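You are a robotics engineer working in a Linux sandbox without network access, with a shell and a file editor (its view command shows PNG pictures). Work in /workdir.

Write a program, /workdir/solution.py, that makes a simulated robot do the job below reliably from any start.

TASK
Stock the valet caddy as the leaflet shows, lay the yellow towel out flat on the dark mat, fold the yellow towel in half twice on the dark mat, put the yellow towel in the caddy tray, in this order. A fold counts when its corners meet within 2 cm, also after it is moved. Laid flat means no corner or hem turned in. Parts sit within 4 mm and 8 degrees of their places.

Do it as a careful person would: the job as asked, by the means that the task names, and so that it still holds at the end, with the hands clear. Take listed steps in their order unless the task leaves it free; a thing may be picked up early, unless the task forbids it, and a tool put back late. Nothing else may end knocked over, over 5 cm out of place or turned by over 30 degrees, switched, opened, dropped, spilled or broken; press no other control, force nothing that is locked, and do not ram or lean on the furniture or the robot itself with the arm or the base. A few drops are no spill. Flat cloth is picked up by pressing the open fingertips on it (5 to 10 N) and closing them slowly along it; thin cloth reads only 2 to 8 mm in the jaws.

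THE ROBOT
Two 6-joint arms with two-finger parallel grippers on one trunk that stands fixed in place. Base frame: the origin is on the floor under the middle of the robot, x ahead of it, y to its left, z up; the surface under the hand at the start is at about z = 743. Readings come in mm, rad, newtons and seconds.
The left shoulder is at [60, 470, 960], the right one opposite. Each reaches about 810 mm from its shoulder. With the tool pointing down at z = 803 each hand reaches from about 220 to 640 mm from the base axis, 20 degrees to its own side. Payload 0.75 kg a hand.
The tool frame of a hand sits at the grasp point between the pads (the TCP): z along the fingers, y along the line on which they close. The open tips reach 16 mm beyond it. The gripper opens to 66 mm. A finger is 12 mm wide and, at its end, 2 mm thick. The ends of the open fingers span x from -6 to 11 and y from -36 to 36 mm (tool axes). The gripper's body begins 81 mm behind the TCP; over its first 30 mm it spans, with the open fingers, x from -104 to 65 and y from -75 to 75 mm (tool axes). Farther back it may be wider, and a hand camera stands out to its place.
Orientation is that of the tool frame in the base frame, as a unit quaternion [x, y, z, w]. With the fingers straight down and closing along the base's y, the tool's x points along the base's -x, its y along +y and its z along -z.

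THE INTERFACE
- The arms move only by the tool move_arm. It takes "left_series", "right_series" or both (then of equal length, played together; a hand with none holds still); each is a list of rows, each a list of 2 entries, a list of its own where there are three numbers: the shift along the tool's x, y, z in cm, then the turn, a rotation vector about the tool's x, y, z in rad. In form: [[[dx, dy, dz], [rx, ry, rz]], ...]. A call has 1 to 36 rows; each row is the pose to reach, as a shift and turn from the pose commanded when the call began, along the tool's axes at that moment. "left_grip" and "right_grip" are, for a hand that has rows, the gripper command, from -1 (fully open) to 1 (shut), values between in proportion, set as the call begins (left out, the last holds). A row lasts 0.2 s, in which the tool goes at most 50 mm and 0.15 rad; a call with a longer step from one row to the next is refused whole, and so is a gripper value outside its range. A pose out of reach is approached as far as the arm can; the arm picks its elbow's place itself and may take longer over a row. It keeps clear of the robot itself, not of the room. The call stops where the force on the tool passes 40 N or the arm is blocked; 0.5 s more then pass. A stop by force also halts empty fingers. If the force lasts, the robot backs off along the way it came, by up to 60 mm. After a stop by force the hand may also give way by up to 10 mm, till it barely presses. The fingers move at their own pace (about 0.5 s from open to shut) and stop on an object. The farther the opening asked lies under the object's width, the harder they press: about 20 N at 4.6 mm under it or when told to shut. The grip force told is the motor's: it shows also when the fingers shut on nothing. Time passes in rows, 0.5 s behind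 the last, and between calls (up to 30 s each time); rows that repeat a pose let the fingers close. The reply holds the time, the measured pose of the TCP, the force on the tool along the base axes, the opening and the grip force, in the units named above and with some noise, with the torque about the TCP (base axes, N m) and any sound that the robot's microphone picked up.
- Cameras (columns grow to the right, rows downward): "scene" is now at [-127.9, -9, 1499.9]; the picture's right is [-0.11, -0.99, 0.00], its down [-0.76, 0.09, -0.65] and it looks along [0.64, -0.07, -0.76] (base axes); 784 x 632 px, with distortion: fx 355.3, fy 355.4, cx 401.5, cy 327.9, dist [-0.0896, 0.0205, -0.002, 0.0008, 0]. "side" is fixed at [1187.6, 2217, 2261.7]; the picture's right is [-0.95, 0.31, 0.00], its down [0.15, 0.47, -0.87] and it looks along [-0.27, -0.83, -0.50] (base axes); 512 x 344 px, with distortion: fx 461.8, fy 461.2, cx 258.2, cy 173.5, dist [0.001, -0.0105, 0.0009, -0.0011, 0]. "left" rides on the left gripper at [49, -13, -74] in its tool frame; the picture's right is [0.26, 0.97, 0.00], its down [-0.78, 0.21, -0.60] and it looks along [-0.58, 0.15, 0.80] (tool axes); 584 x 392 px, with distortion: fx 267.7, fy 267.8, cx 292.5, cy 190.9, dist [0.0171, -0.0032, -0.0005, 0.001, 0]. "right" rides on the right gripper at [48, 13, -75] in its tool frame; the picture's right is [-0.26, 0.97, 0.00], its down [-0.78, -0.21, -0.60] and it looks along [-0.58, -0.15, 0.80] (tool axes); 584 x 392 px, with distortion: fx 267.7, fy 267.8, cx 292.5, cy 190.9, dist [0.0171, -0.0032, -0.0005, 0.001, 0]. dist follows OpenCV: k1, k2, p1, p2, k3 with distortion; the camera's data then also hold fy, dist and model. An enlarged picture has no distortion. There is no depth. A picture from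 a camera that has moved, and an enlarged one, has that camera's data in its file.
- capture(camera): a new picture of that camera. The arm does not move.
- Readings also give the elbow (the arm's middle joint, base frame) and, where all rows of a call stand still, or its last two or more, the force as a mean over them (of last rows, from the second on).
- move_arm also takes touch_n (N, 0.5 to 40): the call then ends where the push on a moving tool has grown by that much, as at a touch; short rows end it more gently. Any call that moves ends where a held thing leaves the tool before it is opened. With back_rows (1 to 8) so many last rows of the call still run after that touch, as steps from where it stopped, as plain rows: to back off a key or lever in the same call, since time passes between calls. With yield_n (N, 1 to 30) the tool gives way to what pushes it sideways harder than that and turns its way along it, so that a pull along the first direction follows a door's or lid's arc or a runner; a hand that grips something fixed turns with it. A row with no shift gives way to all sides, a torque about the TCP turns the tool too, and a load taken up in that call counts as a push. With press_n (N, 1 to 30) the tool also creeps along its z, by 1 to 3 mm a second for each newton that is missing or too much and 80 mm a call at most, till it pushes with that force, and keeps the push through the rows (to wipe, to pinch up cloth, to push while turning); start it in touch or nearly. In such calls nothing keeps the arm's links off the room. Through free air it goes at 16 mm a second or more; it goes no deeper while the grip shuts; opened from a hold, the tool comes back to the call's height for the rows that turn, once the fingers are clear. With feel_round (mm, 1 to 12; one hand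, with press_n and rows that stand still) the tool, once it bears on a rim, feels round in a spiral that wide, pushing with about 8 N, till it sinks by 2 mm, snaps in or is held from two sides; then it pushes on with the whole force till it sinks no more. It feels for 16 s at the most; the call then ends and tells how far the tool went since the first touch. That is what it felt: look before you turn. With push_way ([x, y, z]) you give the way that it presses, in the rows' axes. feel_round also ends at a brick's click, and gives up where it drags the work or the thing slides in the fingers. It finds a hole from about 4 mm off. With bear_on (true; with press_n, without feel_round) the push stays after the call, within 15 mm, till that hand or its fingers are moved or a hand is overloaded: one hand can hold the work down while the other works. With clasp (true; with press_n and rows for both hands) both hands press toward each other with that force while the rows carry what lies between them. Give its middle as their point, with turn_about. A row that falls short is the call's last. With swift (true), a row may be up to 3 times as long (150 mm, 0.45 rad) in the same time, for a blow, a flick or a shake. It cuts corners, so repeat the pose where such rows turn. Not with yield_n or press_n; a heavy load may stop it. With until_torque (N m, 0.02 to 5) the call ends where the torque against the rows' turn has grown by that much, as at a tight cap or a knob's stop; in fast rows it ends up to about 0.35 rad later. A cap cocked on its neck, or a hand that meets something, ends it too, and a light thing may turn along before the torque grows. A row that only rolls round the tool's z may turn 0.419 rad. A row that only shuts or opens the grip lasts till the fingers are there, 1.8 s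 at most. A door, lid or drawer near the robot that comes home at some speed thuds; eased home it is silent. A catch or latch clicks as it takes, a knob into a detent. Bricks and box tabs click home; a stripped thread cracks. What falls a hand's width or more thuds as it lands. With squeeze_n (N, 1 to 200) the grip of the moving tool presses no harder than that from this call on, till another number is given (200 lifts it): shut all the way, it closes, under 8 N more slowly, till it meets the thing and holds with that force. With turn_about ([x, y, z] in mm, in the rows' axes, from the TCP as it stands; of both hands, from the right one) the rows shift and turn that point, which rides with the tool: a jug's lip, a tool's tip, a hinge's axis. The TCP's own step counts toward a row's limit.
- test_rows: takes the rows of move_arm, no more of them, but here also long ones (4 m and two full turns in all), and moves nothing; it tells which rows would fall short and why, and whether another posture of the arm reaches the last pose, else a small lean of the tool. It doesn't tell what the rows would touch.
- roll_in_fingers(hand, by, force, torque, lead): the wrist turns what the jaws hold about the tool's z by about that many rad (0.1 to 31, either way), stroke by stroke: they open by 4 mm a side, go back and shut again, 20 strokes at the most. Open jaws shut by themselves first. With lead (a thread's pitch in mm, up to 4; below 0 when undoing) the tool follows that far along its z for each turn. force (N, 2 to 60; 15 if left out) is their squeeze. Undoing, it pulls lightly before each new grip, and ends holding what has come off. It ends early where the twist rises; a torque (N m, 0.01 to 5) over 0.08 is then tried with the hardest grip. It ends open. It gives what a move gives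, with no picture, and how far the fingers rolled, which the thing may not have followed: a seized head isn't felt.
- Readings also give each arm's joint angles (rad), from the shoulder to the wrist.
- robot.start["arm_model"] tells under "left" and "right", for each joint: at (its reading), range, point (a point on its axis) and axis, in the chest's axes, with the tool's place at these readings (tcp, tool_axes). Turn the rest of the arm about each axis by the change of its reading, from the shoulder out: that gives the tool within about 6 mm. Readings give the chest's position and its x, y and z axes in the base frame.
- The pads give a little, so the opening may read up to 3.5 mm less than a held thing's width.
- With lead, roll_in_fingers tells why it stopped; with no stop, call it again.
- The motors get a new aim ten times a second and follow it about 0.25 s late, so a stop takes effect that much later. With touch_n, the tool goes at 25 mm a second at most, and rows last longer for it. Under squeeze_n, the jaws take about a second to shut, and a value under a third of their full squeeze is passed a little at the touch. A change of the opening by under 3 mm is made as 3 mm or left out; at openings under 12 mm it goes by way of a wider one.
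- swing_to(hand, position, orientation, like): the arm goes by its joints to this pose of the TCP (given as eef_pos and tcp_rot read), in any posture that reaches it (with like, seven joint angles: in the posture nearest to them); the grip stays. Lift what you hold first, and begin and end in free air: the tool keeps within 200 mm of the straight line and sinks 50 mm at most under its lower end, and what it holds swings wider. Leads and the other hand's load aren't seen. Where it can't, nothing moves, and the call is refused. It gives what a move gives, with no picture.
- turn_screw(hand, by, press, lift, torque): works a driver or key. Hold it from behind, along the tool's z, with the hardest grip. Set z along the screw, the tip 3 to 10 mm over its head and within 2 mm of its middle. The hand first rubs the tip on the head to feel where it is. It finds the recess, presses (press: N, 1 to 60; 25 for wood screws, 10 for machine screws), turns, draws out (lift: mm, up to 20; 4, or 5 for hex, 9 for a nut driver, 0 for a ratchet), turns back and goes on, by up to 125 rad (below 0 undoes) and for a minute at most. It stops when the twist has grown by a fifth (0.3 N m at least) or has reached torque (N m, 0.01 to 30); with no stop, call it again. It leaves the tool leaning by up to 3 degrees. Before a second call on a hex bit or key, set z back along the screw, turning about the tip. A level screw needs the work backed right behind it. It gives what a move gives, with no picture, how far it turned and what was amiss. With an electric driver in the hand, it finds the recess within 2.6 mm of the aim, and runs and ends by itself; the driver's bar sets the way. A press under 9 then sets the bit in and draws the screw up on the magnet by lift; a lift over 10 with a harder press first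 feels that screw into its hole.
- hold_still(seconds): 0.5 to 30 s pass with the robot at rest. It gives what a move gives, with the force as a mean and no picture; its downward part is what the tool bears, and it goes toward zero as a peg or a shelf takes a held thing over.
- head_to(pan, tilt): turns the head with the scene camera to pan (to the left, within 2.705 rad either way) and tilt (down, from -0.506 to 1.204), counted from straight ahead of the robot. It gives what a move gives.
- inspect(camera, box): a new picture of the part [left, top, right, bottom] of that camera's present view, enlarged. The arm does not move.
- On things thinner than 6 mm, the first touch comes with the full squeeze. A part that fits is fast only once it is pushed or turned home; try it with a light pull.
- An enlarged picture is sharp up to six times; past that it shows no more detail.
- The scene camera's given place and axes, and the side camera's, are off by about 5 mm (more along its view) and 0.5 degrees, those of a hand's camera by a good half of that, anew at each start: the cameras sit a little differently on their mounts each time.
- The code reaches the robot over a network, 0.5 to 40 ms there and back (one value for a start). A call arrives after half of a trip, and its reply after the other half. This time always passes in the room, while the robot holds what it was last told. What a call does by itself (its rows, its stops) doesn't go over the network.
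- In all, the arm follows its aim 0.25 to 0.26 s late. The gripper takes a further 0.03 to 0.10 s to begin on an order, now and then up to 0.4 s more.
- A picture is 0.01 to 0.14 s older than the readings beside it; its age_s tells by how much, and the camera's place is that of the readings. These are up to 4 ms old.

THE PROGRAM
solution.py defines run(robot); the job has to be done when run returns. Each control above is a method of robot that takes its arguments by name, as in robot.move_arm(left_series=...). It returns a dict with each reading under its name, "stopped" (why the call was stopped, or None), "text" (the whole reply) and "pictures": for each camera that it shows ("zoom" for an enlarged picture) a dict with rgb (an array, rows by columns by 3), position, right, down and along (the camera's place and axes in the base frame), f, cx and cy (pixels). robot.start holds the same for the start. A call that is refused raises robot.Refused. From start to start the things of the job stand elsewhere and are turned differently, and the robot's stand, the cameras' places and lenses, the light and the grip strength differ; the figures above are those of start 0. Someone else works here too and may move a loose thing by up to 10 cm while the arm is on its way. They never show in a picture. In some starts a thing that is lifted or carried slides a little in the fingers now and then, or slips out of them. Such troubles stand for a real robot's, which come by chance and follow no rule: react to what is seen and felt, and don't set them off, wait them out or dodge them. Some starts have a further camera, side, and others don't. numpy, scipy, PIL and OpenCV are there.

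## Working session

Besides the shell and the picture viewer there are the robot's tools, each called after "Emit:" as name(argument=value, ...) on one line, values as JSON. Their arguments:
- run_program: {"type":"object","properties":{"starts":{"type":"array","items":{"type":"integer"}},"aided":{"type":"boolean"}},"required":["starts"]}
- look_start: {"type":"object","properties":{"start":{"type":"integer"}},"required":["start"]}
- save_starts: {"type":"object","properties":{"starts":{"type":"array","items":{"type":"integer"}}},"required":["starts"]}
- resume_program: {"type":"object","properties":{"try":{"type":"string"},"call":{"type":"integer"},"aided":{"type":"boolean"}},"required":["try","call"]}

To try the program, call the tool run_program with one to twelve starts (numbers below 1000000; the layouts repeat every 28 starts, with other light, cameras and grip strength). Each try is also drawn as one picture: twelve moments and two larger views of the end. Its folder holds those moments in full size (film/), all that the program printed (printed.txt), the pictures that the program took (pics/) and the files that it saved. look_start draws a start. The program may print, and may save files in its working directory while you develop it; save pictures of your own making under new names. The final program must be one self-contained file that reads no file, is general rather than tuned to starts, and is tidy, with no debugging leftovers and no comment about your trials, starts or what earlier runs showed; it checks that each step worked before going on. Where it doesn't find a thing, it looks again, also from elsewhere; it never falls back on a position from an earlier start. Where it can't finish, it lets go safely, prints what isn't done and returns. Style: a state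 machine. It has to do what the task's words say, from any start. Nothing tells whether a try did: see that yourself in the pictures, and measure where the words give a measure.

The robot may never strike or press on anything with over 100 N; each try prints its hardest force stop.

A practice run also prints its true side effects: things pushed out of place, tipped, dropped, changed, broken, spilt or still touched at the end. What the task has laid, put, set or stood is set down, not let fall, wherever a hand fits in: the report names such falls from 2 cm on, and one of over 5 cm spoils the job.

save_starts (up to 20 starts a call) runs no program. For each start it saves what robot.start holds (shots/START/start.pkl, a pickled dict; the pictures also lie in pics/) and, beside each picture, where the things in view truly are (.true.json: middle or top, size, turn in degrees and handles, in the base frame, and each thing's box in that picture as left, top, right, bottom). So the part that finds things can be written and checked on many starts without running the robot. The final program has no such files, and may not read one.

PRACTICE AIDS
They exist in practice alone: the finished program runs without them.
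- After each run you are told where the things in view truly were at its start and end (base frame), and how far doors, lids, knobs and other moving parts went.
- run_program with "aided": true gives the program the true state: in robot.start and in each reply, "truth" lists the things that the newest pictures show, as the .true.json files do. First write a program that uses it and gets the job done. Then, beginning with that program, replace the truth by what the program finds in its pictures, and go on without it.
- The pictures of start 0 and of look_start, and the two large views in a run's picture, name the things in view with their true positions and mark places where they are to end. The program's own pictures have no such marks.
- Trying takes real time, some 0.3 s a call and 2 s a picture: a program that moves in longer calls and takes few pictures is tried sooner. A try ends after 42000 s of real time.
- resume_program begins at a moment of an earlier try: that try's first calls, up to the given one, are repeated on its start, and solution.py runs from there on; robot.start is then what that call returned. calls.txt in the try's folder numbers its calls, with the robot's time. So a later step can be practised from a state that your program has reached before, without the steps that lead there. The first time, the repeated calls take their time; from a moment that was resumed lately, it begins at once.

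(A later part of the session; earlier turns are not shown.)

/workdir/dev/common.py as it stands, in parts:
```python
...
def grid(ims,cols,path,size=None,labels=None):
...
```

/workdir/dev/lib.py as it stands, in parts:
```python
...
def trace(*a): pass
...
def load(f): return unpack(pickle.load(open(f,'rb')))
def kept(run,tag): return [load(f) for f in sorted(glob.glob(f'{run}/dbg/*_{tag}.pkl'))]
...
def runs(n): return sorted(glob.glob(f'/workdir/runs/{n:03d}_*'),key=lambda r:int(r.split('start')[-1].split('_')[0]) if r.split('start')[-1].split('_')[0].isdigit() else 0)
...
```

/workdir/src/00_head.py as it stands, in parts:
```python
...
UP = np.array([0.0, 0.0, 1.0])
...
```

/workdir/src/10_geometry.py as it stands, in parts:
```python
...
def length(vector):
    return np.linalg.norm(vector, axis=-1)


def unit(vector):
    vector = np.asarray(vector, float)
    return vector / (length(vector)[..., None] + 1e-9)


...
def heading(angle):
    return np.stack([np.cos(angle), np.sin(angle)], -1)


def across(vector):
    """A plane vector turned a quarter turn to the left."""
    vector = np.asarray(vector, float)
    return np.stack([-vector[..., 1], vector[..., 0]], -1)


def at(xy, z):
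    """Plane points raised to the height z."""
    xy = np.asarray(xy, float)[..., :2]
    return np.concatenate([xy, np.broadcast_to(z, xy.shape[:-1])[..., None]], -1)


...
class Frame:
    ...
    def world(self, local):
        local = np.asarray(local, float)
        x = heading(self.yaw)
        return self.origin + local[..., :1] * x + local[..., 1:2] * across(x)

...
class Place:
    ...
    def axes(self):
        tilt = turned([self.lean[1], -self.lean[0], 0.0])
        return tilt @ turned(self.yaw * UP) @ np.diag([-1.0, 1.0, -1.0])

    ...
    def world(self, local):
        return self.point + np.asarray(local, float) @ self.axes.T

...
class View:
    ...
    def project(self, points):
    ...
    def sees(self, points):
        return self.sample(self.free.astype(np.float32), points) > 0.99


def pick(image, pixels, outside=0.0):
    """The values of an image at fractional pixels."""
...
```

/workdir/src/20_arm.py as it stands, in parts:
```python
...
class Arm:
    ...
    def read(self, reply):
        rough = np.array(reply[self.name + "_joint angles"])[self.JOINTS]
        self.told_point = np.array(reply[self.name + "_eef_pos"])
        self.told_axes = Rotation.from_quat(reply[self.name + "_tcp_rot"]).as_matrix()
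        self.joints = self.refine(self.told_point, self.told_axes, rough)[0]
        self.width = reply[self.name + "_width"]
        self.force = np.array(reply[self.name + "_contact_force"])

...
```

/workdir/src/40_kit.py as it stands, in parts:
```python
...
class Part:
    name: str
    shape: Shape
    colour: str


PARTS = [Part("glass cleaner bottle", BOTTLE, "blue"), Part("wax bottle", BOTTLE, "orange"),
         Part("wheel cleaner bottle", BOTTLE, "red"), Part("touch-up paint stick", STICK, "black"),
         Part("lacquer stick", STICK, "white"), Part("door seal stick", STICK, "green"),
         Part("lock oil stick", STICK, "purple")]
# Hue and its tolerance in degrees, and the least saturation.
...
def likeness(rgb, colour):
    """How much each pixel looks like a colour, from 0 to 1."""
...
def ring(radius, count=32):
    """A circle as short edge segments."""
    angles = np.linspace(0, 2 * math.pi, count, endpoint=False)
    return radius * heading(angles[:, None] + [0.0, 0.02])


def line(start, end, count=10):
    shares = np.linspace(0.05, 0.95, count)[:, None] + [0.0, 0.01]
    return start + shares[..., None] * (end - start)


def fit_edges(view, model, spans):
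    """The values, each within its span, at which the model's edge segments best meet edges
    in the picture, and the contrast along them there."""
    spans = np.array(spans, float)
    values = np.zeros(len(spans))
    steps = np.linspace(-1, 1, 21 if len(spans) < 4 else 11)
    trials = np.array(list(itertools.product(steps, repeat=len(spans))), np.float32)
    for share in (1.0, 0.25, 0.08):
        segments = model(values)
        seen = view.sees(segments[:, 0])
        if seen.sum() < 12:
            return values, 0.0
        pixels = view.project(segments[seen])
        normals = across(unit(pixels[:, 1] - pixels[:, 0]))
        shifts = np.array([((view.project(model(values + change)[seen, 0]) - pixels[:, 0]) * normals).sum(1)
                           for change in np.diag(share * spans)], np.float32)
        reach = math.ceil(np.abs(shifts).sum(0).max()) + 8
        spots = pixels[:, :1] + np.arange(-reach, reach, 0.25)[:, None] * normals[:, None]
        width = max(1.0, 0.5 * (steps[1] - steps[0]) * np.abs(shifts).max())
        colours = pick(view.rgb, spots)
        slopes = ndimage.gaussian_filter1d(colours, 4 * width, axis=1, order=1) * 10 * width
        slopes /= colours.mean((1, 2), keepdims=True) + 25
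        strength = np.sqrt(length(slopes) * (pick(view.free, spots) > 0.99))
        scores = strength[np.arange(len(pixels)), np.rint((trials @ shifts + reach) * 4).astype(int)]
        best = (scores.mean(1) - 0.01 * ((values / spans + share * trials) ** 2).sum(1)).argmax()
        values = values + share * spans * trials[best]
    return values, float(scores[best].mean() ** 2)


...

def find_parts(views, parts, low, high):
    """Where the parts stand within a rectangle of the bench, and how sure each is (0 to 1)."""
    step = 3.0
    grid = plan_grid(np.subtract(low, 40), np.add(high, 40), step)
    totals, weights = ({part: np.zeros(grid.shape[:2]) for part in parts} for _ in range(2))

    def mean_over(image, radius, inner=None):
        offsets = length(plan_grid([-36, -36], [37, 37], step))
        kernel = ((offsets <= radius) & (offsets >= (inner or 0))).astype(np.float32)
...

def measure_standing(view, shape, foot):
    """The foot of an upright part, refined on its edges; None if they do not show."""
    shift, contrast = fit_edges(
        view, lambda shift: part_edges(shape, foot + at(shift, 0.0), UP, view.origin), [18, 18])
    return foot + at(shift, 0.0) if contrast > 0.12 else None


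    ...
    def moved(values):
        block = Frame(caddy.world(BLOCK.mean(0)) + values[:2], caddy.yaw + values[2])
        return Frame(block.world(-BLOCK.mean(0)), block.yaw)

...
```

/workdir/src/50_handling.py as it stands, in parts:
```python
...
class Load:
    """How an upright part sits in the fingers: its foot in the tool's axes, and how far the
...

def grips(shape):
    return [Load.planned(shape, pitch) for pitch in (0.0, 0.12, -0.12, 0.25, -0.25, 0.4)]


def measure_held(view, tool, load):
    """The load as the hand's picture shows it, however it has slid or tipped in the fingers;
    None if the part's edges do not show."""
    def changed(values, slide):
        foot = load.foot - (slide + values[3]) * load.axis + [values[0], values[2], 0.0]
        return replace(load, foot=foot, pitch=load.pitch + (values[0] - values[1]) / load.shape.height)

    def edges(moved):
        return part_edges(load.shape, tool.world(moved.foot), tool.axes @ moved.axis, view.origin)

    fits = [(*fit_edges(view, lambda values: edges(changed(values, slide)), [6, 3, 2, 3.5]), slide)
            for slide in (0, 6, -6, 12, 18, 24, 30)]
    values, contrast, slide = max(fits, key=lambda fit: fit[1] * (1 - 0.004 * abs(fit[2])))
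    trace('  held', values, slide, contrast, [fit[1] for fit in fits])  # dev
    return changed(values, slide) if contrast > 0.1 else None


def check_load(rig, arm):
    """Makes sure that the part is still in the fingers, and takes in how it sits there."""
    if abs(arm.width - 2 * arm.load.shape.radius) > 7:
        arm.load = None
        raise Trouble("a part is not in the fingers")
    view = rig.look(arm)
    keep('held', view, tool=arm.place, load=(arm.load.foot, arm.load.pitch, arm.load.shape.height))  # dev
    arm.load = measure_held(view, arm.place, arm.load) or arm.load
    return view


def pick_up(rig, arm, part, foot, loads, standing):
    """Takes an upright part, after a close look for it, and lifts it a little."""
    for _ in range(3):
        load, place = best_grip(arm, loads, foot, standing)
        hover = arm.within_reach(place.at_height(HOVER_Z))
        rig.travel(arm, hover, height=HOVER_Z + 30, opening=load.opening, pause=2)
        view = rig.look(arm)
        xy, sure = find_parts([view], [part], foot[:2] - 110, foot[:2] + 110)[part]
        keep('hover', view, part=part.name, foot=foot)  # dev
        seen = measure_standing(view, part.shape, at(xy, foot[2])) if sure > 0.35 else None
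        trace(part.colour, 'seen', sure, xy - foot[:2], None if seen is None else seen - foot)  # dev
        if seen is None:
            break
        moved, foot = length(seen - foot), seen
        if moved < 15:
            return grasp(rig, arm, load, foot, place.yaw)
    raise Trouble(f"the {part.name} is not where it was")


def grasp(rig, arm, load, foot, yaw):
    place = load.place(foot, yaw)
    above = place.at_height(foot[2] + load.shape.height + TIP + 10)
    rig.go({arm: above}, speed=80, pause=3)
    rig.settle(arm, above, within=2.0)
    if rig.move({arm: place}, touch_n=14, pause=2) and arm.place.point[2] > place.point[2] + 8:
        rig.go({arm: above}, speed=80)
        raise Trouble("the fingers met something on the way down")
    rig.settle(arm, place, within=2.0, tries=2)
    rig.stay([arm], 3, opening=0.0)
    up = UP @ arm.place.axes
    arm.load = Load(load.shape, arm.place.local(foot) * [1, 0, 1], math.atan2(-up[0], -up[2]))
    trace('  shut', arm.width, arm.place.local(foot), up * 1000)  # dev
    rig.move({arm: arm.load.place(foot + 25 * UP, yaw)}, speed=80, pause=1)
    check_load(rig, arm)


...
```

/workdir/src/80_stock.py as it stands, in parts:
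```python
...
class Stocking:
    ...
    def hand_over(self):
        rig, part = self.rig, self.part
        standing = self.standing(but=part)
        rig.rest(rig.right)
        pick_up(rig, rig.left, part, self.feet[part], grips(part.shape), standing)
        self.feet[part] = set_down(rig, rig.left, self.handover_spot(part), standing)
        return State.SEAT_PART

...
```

View /workdir/view/a.png

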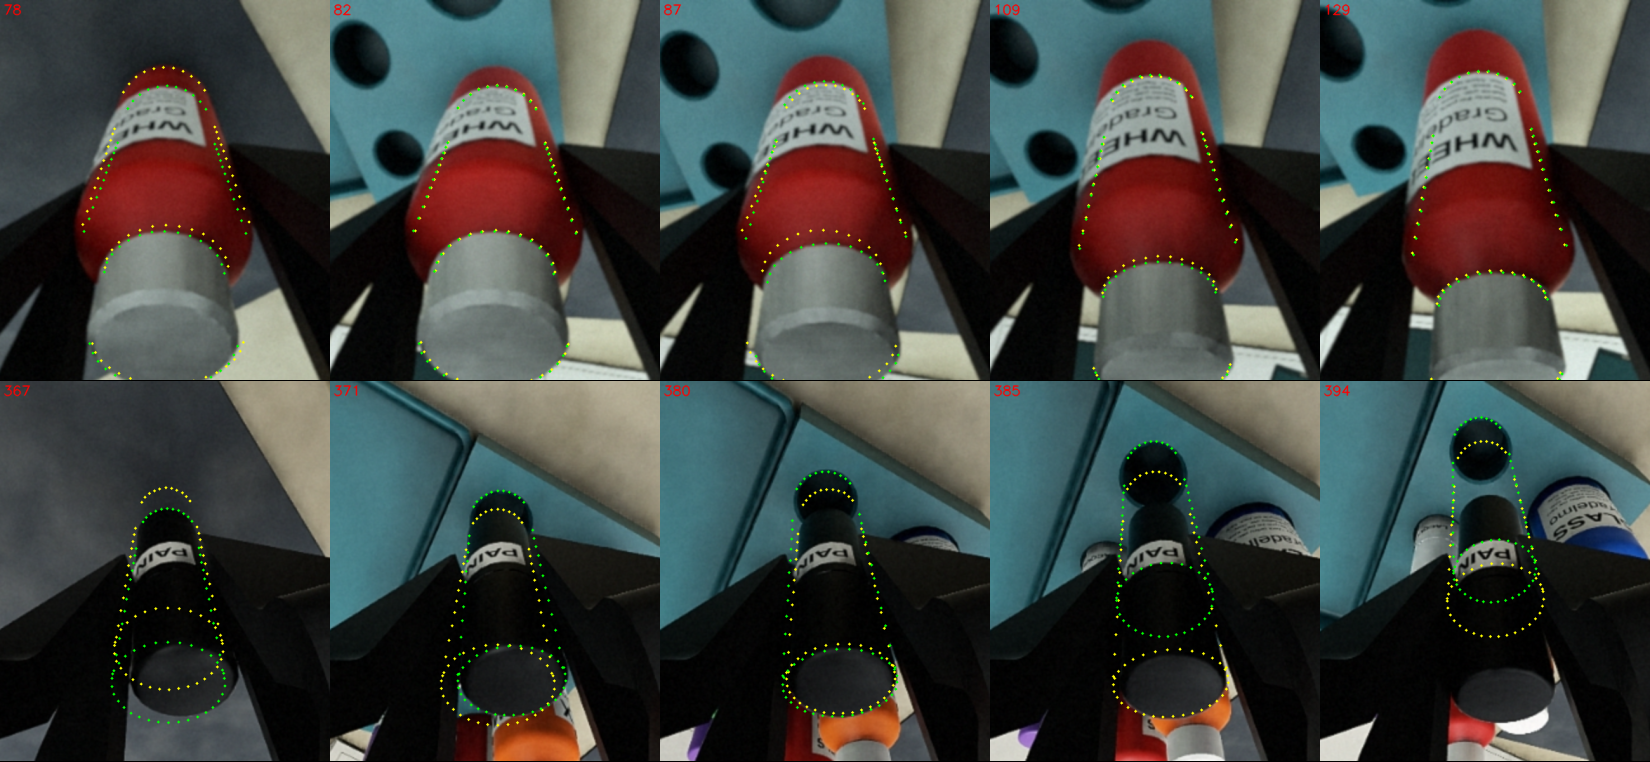

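```bash
cd /workdir && python3 - <<'E'
import re
s=open('src/40_kit.py').read()
a=s.index('def fit_edges'); b=s.index('def find_parts')
s=s[:a]+'''def fit_edges(view, model, spans, colour=None):
    """The values, each within its span, at which the model's edge segments best meet edges
    in the picture, and the contrast along them there. With a colour, each segment has a third
    point, on the side where that colour is to be."""
    spans = np.array(spans, float)
    values = np.zeros(len(spans))
    steps = np.linspace(-1, 1, 21 if len(spans) < 4 else 11)
    trials = np.array(list(itertools.product(steps, repeat=len(spans))), np.float32)
    like = likeness(view.rgb, colour) if colour else None
    for share in (1.0, 0.25, 0.08):
        segments = model(values)
        seen = view.sees(segments[:, 0])
        if seen.sum() < 12:
            return values, 0.0
        pixels = view.project(segments[seen])
        normals = across(unit(pixels[:, 1] - pixels[:, 0]))
        shifts = np.array([((view.project(model(values + change)[seen, 0]) - pixels[:, 0]) * normals).sum(1)
                           for change in np.diag(share * spans)], np.float32)
        reach = math.ceil(np.abs(shifts).sum(0).max()) + 8
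        spots = pixels[:, :1] + np.arange(-reach, reach, 0.25)[:, None] * normals[:, None]
        width = max(1.0, 0.5 * (steps[1] - steps[0]) * np.abs(shifts).max())

        def slope(image):
            return ndimage.gaussian_filter1d(pick(image, spots), 4 * width, axis=1, order=1) * 10 * width

        strength = np.sqrt(length(slope(view.rgb)) / (pick(view.rgb, spots).mean((1, 2))[:, None] + 25))
        if colour:
            inward = np.sign(((pixels[:, 2] - pixels[:, 0]) * normals).sum(1))
            strength *= 1 + 0.8 * np.clip(1.5 * inward[:, None] * slope(like), -1, 0.6)
        strength *= pick(view.free, spots) > 0.99
        scores = strength[np.arange(len(pixels)), np.rint((trials @ shifts + reach) * 4).astype(int)]
        best = (scores.mean(1) - 0.01 * ((values / spans + share * trials) ** 2).sum(1)).argmax()
        values = values + share * spans * trials[best]
    return values, float(scores[best].mean() ** 2)


def part_edges(shape, foot, axis, eye):
    """The edges by which a part with this foot and axis shows to an eye, each with a point on
    the side of the body's colour, or its own start where that is neither side."""
    side = unit(np.cross(axis, eye - foot))
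    plane = np.array([side, np.cross(axis, side)])      # its second axis points away from the eye
    rim, sole = ring(shape.top_radius - 0.3) @ plane, ring(shape.radius - 0.3)[19:30] @ plane
    far, near = foot + shape.height * axis + rim[:17], foot + (shape.height - shape.cap) * axis + rim[19:30]
    edges = [(far, far[:, :1] - (shape.cap == 0) * 0.5 * rim[:17, :1]),
             (near, near[:, :1] - (shape.cap > 0) * 5 * axis),
             (foot + axis + sole, foot + 9 * axis + sole[:, :1])]
    tangent = math.asin(min(shape.radius / max((foot - eye) @ plane[1], 1.0), 0.9))
    for angle in (-tangent, math.pi + tangent):
        outward = shape.radius * heading(angle) @ plane
        flank = line(foot + outward + 0.1 * shape.shoulder * axis, foot + outward + shape.shoulder * axis, 14)
        edges.append((flank, flank[:, :1] - 0.5 * outward))
    return np.concatenate([np.concatenate(pair, 1) for pair in edges])


'''+s[b:]
s=s.replace('''def measure_standing(view, shape, foot):
    """The foot of an upright part, refined on its edges; None if they do not show."""
    shift, contrast = fit_edges(
        view, lambda shift: part_edges(shape, foot + at(shift, 0.0), UP, view.origin), [18, 18])''','''def measure_standing(view, part, foot):
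    """The foot of an upright part, refined on its edges; None if they do not show."""
    shift, contrast = fit_edges(
        view, lambda shift: part_edges(part.shape, foot + at(shift, 0.0), UP, view.origin), [18, 18], part.colour)''')
open('src/40_kit.py','w').write(s)
s=open('src/50_handling.py').read()
s=s.replace("measure_standing(view, part.shape,","measure_standing(view, part,")
open('src/50_handling.py','w').write(s)
E
cd dev && cat > vhover.py <<'E'
from lib import *
ims=[];lab=[]
for n in map(int,sys.argv[1].split(',')):
  for r in runs(n):
    out=[]
    for k in kept(r,'hover'):
        part=[p for p in PARTS if p.name==k['part']][0]; v=k['obj']; foot=k['foot']
        xy,sure=find_parts([v],[part],foot[:2]-110,foot[:2]+110)[part]
        f=measure_standing(v,part,at(xy,foot[2]))
        out.append('%s%s'%(part.colour[:3],None if f is None else np.round((f-foot)[:2]).astype(int).tolist()))
        if part.colour in sys.argv[2] and f is not None:
            im=cv2.resize(v.rgb,None,fx=3,fy=3); im=(255*(im/255.)**0.6).astype(np.uint8)
            E=v.project(part_edges(part.shape,f,UP,v.origin)[:,0])*3+1
            for u in E: cv2.circle(im,(int(u[0]),int(u[1])),1,(0,255,0),-1)
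            c=np.clip(E.mean(0).astype(int),170,[im.shape[1]-170,im.shape[0]-170]); ims.append(im[c[1]-170:c[1]+170,c[0]-130:c[0]+130]); lab.append(f"{r[-7:]} {k['n']}")
    print(r[-10:],' '.join(out).replace(', ',','))
grid(ims,7,'/workdir/view/a.png',labels=lab)
E
python3 vhover.py 14,15,16 black,white
```

```text
014_start3 
015_start3 
016_start3 ora[13,1] ora[-2,-1] blu[1,-3] blu[-3,-1] red[-2,1] red[-5,4] bla[-1,-3] bla[-5,-8] whi[-1,-1] whi[-4,-1] whi[-1,-1] whi[-1,-1]
016_start5 red[-2,-6] red[-2,0] red[3,1] red[2,0] red[2,1]
016_start8 red[4,1] red[-1,0] red[-1,-2] ora[-3,-1] ora[-1,-2] blu[-1,0] blu[-1,-1] whi[1,-3] whi[0,-1] pur[1,-1] pur[-1,-1] gre[0,1] gre[-1,4] bla[4,4] bla[1,-2]
16_start11 ora[0,-5] ora[2,0] red[2,-1] red[0,2] blu[0,-3] blu[0,2] whi[-3,-5] whi[0,2] pur[-2,-1] pur[0,0] gre[-2,0] gre[0,2] bla[0,5] bla[-6,-5]
16_start12 
16_start13 ora[0,0] ora[2,3] blu[-2,1] blu[3,2] red[5,2] red[1,0] gre[-1,-2] gre[2,2] whi[-1,0] whi[2,0] bla[2,-2] bla[-4,-5] pur[2,0] pur[2,1]
```

View /workdir/view/a.png

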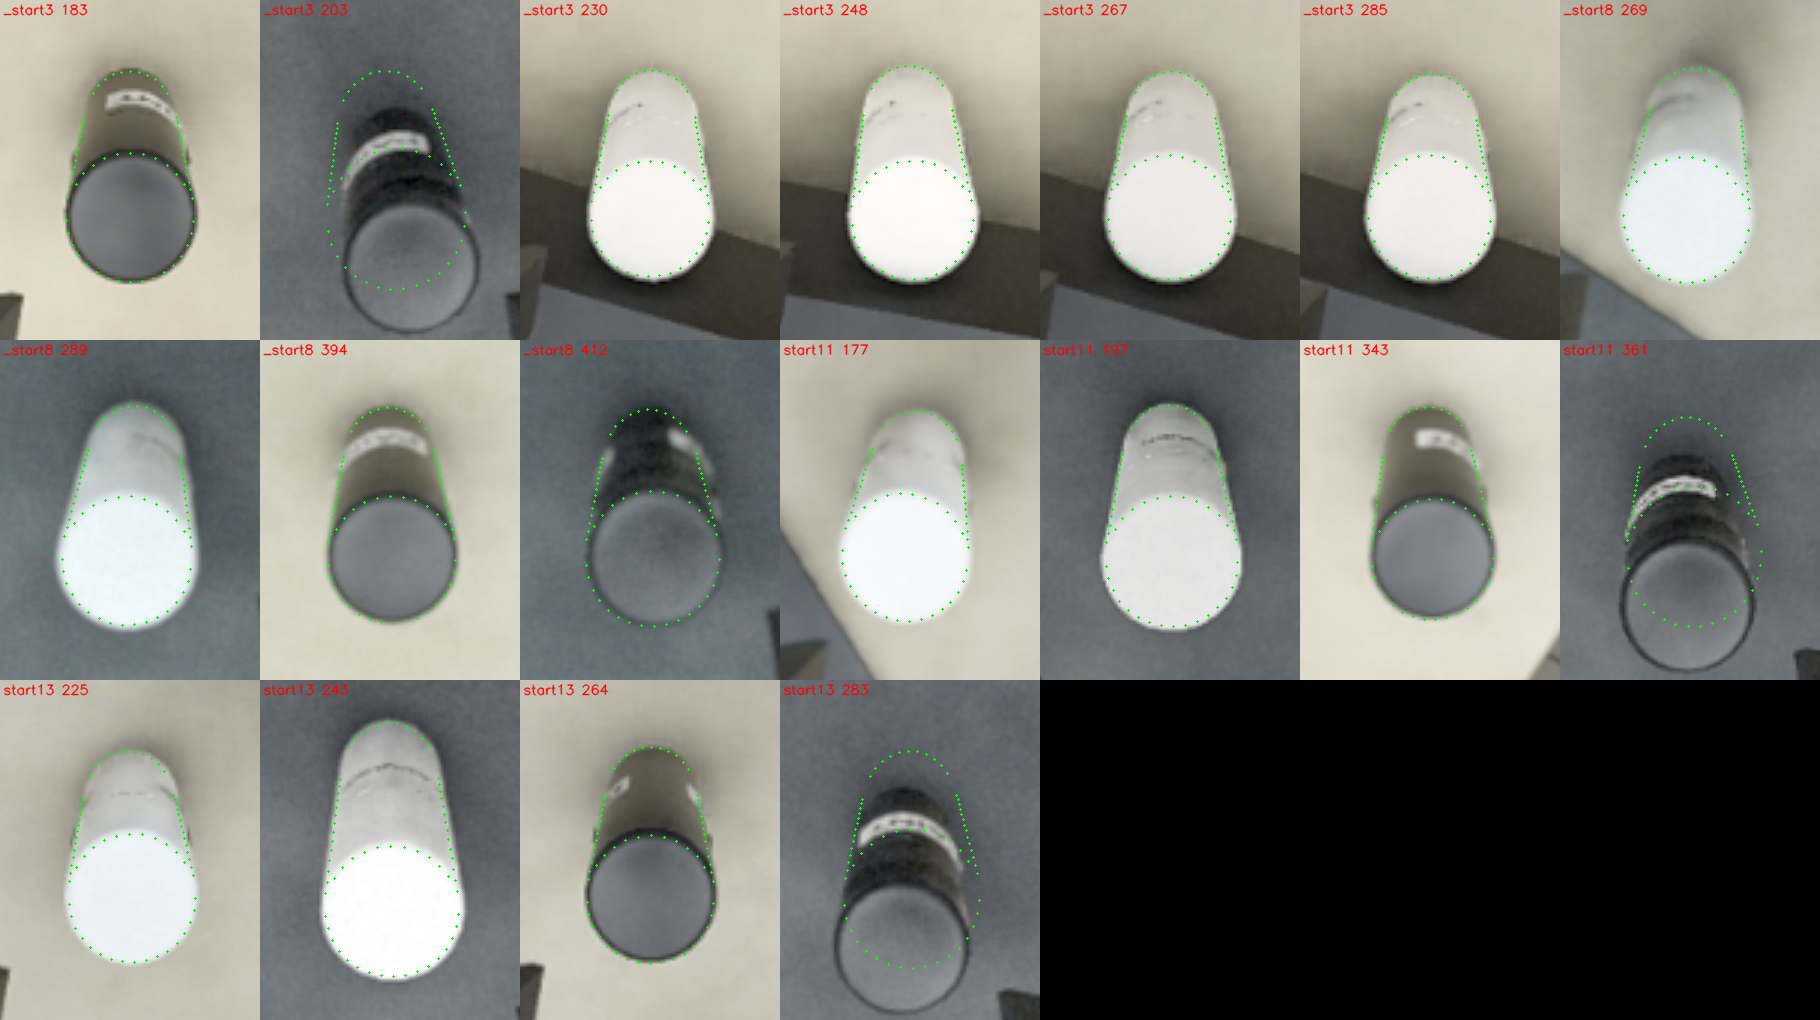

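```bash
cd /workdir && python3 - <<'E'
s=open('src/40_kit.py').read()
a=s.index('def fit_edges'); b=s.index('def part_edges')
s=s[:a]+'''def fit_edges(view, model, spans, colour=None):
    """The values, each within its span, at which the model's edge segments best meet edges
    in the picture, and the contrast along them there. With a colour, each segment has a third
    point, on the side where that colour is to be."""
    spans = np.array(spans, float)
    values = np.zeros(len(spans))
    steps = np.linspace(-1, 1, {2: 61, 3: 21, 4: 11}[len(spans)])
    trials = np.array(list(itertools.product(steps, repeat=len(spans))), np.float32)
    like = likeness(view.rgb, colour) if colour else None
    for share in (1.0, 0.25, 0.08):
        segments = model(values)
        seen = view.sees(segments[:, 0])
        if seen.sum() < 12:
            return values, 0.0
        pixels = view.project(segments[seen])
        normals = across(unit(pixels[:, 1] - pixels[:, 0]))
        shifts = np.array([((view.project(model(values + change)[seen, 0]) - pixels[:, 0]) * normals).sum(1)
                           for change in np.diag(share * spans)], np.float32)
        reach = math.ceil(np.abs(shifts).sum(0).max()) + 8
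        spots = pixels[:, :1] + np.arange(-reach, reach, 0.25)[:, None] * normals[:, None]

        def slope(image, width):
            return ndimage.gaussian_filter1d(pick(image, spots), 4 * width, axis=1, order=1) * 10 * width

        light = ndimage.gaussian_filter1d(pick(view.rgb, spots).mean(2), 16, axis=1)
        strength = np.sqrt(np.tanh(2 * length(slope(view.rgb, 1.0)) / (light + 25)) / 2)
        if colour:
            inward = np.sign(((pixels[:, 2] - pixels[:, 0]) * normals).sum(1))
            strength *= 1 + 0.8 * np.clip(1.5 * inward[:, None] * slope(like, 1.5), -1, 0.4)
        strength *= pick(view.free, spots) > 0.99
        stride = 4 * (steps[1] - steps[0]) * np.abs(shifts).mean(1).max()
        strength = ndimage.maximum_filter1d(strength, 1 + 2 * int(stride / 2), axis=1)
        scores = strength[np.arange(len(pixels)), np.rint((trials @ shifts + reach) * 4).astype(int)]
        best = (scores.mean(1) - 0.01 * ((values / spans + share * trials) ** 2).sum(1)).argmax()
        values = values + share * spans * trials[best]
    return values, float(scores[best].mean() ** 2)


'''+s[b:]
s=s.replace("rim, sole = ring(shape.top_radius - 0.3) @ plane","rim, sole = ring(shape.top_radius) @ plane")
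open('src/40_kit.py','w').write(s)
E
cd dev && python3 vhover.py 16 black,white,blue && python3 - <<'E'
import sys; sys.path.insert(0,'/workdir/dev')
from lib import *
# contrast values of hover fits
for r in runs(16):
    o=[]
    for k in kept(r,'hover'):
        part=[p for p in PARTS if p.name==k['part']][0]; v=k['obj']; foot=k['foot']
        xy,sure=find_parts([v],[part],foot[:2]-110,foot[:2]+110)[part]
        c=[fit_edges(v,lambda s:part_edges(part.shape,at(xy+d,foot[2])+at(s,0.),UP,v.origin),[18,18],part.colour)[1] for d in ([0,0],[0,60])]
        o.append('%s%.2f/%.2f'%(part.colour[:3],*c))
    print(' '.join(o))
E
```

```text
016_start3 ora[13,2] ora[-2,-1] blu[1,-3] blu[-3,-1] red[-2,1] red[-4,5] bla[-2,-2] bla[-2,0] whi[0,-1] whi[-3,-1] whi[-1,-1] whi[-1,-1]
016_start5 red[-2,-6] red[-2,0] red[3,1] red[2,0] red[2,1]
016_start8 red[4,1] red[-1,0] red[-1,-2] ora[-3,-1] ora[-1,-2] blu[-1,0] blu[-1,-1] whi[1,-3] whi[0,-1] pur[0,-1] pur[-1,-1] gre[0,1] gre[-1,3] bla[3,4] bla[1,-2]
16_start11 ora[0,-5] ora[2,0] red[2,-1] red[0,2] blu[0,-3] blu[0,2] whi[-3,-4] whi[-1,1] pur[-3,-1] pur[0,0] gre[-2,1] gre[0,1] bla[0,5] bla[1,1]
16_start12 
16_start13 ora[0,1] ora[3,3] blu[-2,1] blu[4,2] red[5,2] red[1,0] gre[-1,-2] gre[2,1] whi[-2,0] whi[2,0] bla[2,-2] bla[3,1] pur[2,0] pur[3,0]
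ora0.48/0.09 ora0.65/0.09 blu0.39/0.05 blu0.62/0.08 red0.46/0.11 red0.59/0.10 bla0.67/0.02 bla0.41/0.10 whi0.64/0.09 whi0.63/0.06 whi0.64/0.06 whi0.63/0.07
red0.44/0.00 red0.56/0.12 red0.56/0.09 red0.55/0.11 red0.56/0.10
red0.42/0.11 red0.61/0.05 red0.63/0.06 ora0.40/0.08 ora0.59/0.06 blu0.38/0.05 blu0.58/0.11 whi0.40/0.30 whi0.59/0.05 pur0.44/0.02 pur0.53/0.05 gre0.49/0.09 gre0.54/0.05 bla0.65/0.07 bla0.36/0.06
ora0.46/0.35 ora0.68/0.06 red0.36/0.05 red0.63/0.08 blu0.34/0.02 blu0.60/0.06 whi0.43/0.05 whi0.66/0.04 pur0.43/0.04 pur0.56/0.05 gre0.53/0.01 gre0.60/0.04 bla0.69/0.06 bla0.41/0.07

ora0.35/0.06 ora0.62/0.09 blu0.41/0.07 blu0.59/0.11 red0.41/0.15 red0.66/0.13 gre0.53/0.00 gre0.58/0.05 whi0.45/0.24 whi0.58/0.04 bla0.67/0.09 bla0.44/0.08 pur0.53/0.07 pur0.56/0.06
```

View /workdir/view/a.png

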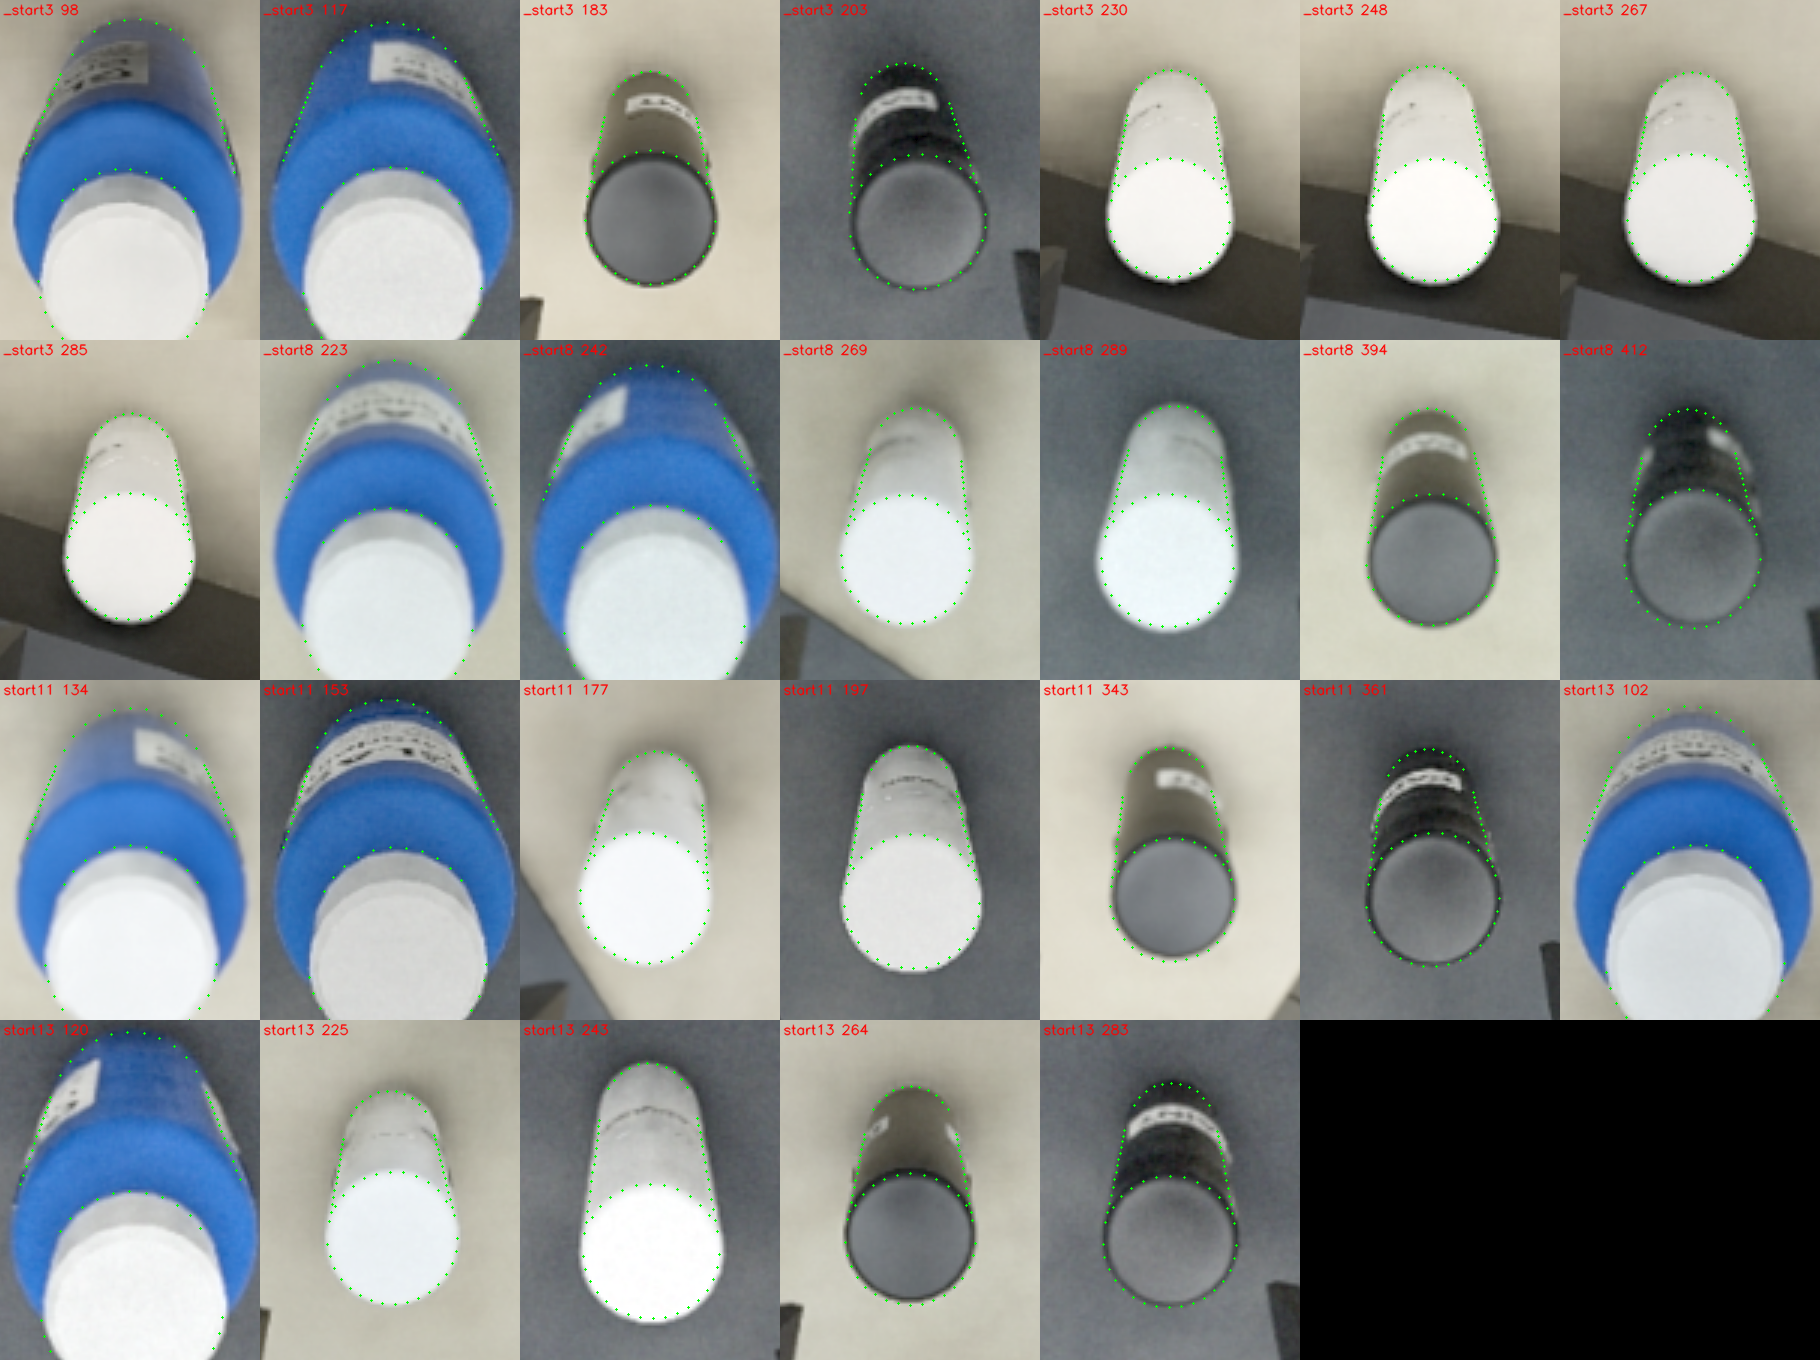

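```bash
cd /workdir && python3 - <<'E'
s=open('src/40_kit.py').read()
s=s.replace("if contrast > 0.12 else None","if contrast > 0.22 else None")
open('src/40_kit.py','w').write(s)
s=open('src/50_handling.py').read()
a=s.index('def measure_held'); b=s.index('def check_load')
s=s[:a]+'''def measure_held(view, tool, load):
    """The load as the hand's picture shows it, however it has slid or tipped in the fingers;
    None if the part's edges do not show."""
    def changed(values, slide):
        foot = load.foot - (slide + values[3]) * load.axis + [values[0], values[2], 0.0]
        return replace(load, foot=foot, pitch=load.pitch + (values[0] - values[1]) / load.shape.height)

    def edges(moved):
        return part_edges(load.shape, tool.world(moved.foot), tool.axes @ moved.axis, view.origin)

    fits = [(*fit_edges(view, lambda values: edges(changed(values, slide)), [4, 2.5, 1.5, 3.5], load.part.colour), slide)
            for slide in (0, 6, -6, 12, 18, 24, 30)]
    values, contrast, slide = max(fits, key=lambda fit: fit[1] * (1 - 0.005 * abs(fit[2])))
    trace('  held', values, slide, contrast)  # dev
    return changed(values, slide) if contrast > 0.2 else None


'''+s[b:]
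s=s.replace('''    shape: Shape
    foot: np.ndarray
    pitch: float

    @classmethod
    def planned(cls, shape, pitch):
        return cls(shape, shape.grip * np.array([math.sin(pitch), 0.0, math.cos(pitch)]), pitch)
''','''    part: Part
    foot: np.ndarray
    pitch: float

    @classmethod
    def planned(cls, part, pitch):
        return cls(part, part.shape.grip * np.array([math.sin(pitch), 0.0, math.cos(pitch)]), pitch)

    @property
    def shape(self):
        return self.part.shape
''')
s=s.replace('''def grips(shape):
    return [Load.planned(shape, pitch)''','''def grips(part):
    return [Load.planned(part, pitch)''')
s=s.replace("Load(load.shape, arm.place","Load(load.part, arm.place")
s=s.replace("load=(arm.load.foot, arm.load.pitch, arm.load.shape.height))","load=(arm.load.foot, arm.load.pitch, arm.load.shape.height), part=arm.load.part.name)")
open('src/50_handling.py','w').write(s)
s=open('src/80_stock.py').read()
s=s.replace("grips(part.shape)","grips(part)")
open('src/80_stock.py','w').write(s)
E
cd dev && cat > vheld.py <<'E'
import lib
from lib import *
def seq(r):
    part=None; first=None
    for f in sorted(glob.glob(r+'/dbg/*.pkl')):
        if f.endswith('hover.pkl'): part=[p for p in PARTS if p.name==load(f)['part']][0]; first=None
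        if f.endswith('held.pkl'):
            k=load(f); first=first or Load(part,np.array(k['load'][0]),k['load'][1]); yield k,first
def draw(v,t,ls):
    im=cv2.resize(v.rgb,None,fx=2,fy=2); im=(255*(im/255.)**0.7).astype(np.uint8)
    for l,c in zip(ls,((255,255,0),(0,255,0))):
        if l:
          for u in v.project(part_edges(l.shape,t.world(l.foot),t.axes@l.axis,v.origin)[:,0]): cv2.circle(im,(int(u[0]*2+1),int(u[1]*2+1)),2,c,-1)
    return im[:640,330:850]
if __name__=='__main__':
    ims=[];lab=[]; last=[]
    lib.trace=lambda *a: last.append(a)
    for r in runs(int(sys.argv[1])):
        o=[]
        for k,ld in seq(r):
            m=measure_held(k['obj'],k['tool'],ld); _,val,sl,c=last[-1]
            o.append('%d%s[%.1f,%.1f,%.1f,%.0f]%.2f'%(k['n'],ld.part.colour[:3],*val[:3],val[3]+sl,c))
            if abs(val[0])>2 or abs(val[1])>2 or abs(val[3]+sl)>4 or c<0.3: ims.append(draw(k['obj'],k['tool'],(ld,m))); lab.append(r[-7:]+' '+str(k['n']))
        print(r[-10:],' '.join(o))
    print(len(ims)); grid(ims[::max(1,len(ims)//21+1)][:21],7,'/workdir/view/a.png',size=(270,332),labels=lab[::max(1,len(ims)//21+1)])
E
time python3 vheld.py 16
```

```text
016_start3 60ora[0.1,-1.4,0.9,0]0.32 64ora[0.3,-2.3,0.9,2]0.49 78ora[-0.2,-2.4,-0.5,1]0.52 82ora[-0.2,-2.4,-0.7,2]0.49 104blu[-0.4,-2.3,0.6,1]0.36 108blu[-0.6,-2.5,0.3,1]0.44 123blu[-1.2,-3.3,-0.6,1]0.50 127blu[-0.7,-3.2,-0.7,1]0.53 144red[-0.6,-2.5,1.3,2]0.46 148red[-0.6,-2.6,1.0,1]0.51 165red[-0.7,-2.5,-0.7,2]0.49 169red[-0.5,-2.9,-0.3,2]0.47 190bla[0.3,-1.2,0.5,1]0.70 194bla[0.4,-1.9,0.3,1]0.70 210bla[-1.8,-2.2,-0.4,-0]0.66 214bla[-2.0,-1.7,-0.6,-0]0.40
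016_start5 59red[-0.2,-2.0,1.0,1]0.39 63red[0.6,-1.7,1.2,0]0.51
016_start8 59red[-0.1,-2.0,1.2,1]0.44 63red[0.3,-2.5,0.6,3]0.52 78red[0.6,-1.9,-0.8,0]0.48 82red[0.1,-1.6,-1.2,0]0.49 87red[3.5,-1.2,0.1,-2]0.34 96red[5.3,-0.8,-0.4,-2]0.33 102red[4.9,3.1,-0.1,33]0.32 109red[5.3,2.7,-0.3,32]0.28 118red[0.3,-1.5,0.0,-3]0.18 123red[-3.7,-2.0,0.5,-2]0.18 129red[-3.6,-1.3,0.8,-3]0.18 138red[-2.9,-1.6,1.2,-3]0.16 165red[0.6,-1.7,-1.2,1]0.55 169red[-0.4,-2.1,-0.9,0]0.53 187ora[-0.1,-2.7,0.7,1]0.33 191ora[-0.1,-2.6,1.0,4]0.51 206ora[0.1,-2.0,-1.2,0]0.48 210ora[-0.1,-1.8,-1.1,0]0.48 229blu[-0.9,-2.9,1.2,2]0.36 233blu[-0.1,-2.6,1.1,1]0.48 249blu[-0.4,-3.1,-1.2,6]0.54 253blu[-0.3,-2.3,-1.0,9]0.46 275whi[0.5,1.5,0.2,-2]0.28 278whi[0.9,1.9,0.2,-1]0.68 295whi[1.1,2.0,1.1,-3]0.47 299whi[1.3,0.9,0.7,-2]0.42 316pur[-0.7,-1.2,0.6,0]0.58 320pur[-0.1,0.8,0.5,0]0.42 335pur[0.5,-0.5,-0.2,-0]0.35 339pur[1.5,-0.0,0.0,-0]0.37 360gre[0.7,0.3,0.4,1]0.53 364gre[1.5,0.4,1.1,1]0.44 378gre[0.7,0.3,0.0,-0]0.38 382gre[0.7,0.2,0.1,-0]0.58 399bla[0.3,-0.5,0.7,1]0.64 403bla[0.3,-1.1,0.5,2]0.68 417bla[-0.7,-2.0,-0.4,1]0.61 421bla[5.3,-0.2,0.6,-1]0.46 427bla[1.5,-2.9,0.3,0]0.40
16_start11 59ora[-1.2,-3.1,0.6,1]0.38 63ora[0.3,-3.2,-0.7,31]0.42 77ora[-0.4,-2.4,-0.3,0]0.58 81ora[-0.2,-2.5,0.1,1]0.60 100red[-1.3,-2.8,0.8,1]0.39 104red[-0.3,-2.3,0.3,2]0.53 118red[-0.5,-1.5,-0.1,-0]0.48 122red[-0.4,-1.7,-0.3,0]0.52 140blu[-1.6,-3.2,0.8,2]0.40 144blu[-0.7,-2.7,0.7,2]0.54 159blu[-0.1,-2.2,-0.4,0]0.49 163blu[-0.2,-2.0,-0.8,1]0.48 183whi[0.1,0.8,-0.3,-1]0.37 186whi[0.3,1.0,-0.3,-2]0.66 202whi[1.2,2.1,1.8,-3]0.54 206whi[1.8,2.2,1.8,-7]0.49 214whi[0.7,0.9,1.4,-2]0.49 226whi[1.7,0.2,0.8,-2]0.57 235whi[2.0,0.2,0.9,-2]0.56 243whi[2.1,0.6,0.8,-2]0.56 260pur[0.5,0.7,-0.4,1]0.58 264pur[1.2,1.2,0.1,0]0.42 278pur[0.5,0.3,0.5,-1]0.36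 282pur[0.6,-1.1,0.3,-0]0.51 304gre[0.0,-0.7,0.0,1]0.57 308gre[0.4,-1.2,0.1,2]0.47 323gre[-0.3,-1.6,-0.2,0]0.45 327gre[-0.0,-1.3,-0.2,-0]0.57 348bla[0.2,-1.1,0.2,1]0.63 352bla[0.5,-0.8,0.5,1]0.67 367bla[-4.2,0.6,1.8,-8]0.29 371bla[0.0,-2.7,1.8,-5]0.59 380bla[3.1,1.1,1.4,13]0.41 385bla[-4.5,-2.7,1.0,-6]0.42 394bla[-1.1,-2.2,1.6,-8]0.64
16_start12 
16_start13 67ora[-1.2,-2.6,-0.4,2]0.32 71ora[-1.3,-2.9,-0.2,2]0.50 86ora[-0.1,-1.8,-0.5,0]0.49 90ora[0.2,-2.0,-0.5,0]0.42 107blu[-1.9,-2.7,-0.3,2]0.36 111blu[-0.9,-2.2,-0.0,2]0.46 125blu[0.5,-0.1,-0.5,-2]0.49 129blu[0.8,1.2,-0.2,-4]0.43 146red[-1.9,-2.3,-0.3,1]0.47 150red[-1.0,-1.8,0.1,1]0.54 164red[0.0,-1.8,-0.7,0]0.56 168red[-0.7,-2.0,-0.8,-0]0.55 189gre[-0.6,-1.7,-0.6,2]0.62 193gre[-0.3,-1.3,-0.4,2]0.46 207gre[1.1,1.4,-0.0,-1]0.47 211gre[1.3,-0.2,0.1,-0]0.55 230whi[-0.2,1.2,-0.1,-1]0.23 234whi[0.4,2.4,-0.4,-2]0.53 248whi[0.7,2.3,0.3,-2]0.44 252whi[0.9,2.6,0.4,-2]0.62 270bla[-0.3,-1.1,-0.3,2]0.61 274bla[-0.1,-0.7,-0.5,2]0.68 288bla[-0.2,-1.1,1.1,-1]0.53 292bla[5.3,-1.7,1.8,-1]0.47 297bla[1.0,-2.4,0.3,-1]0.52 314pur[-0.1,-2.3,-0.5,2]0.56 318pur[0.3,-0.4,-0.4,1]0.43 333pur[0.9,0.0,1.0,-1]0.36 337pur[1.0,-1.3,-0.2,1]0.49
65
real	0m33.898s
user	1m5.969s
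sys	0m0.474s
```

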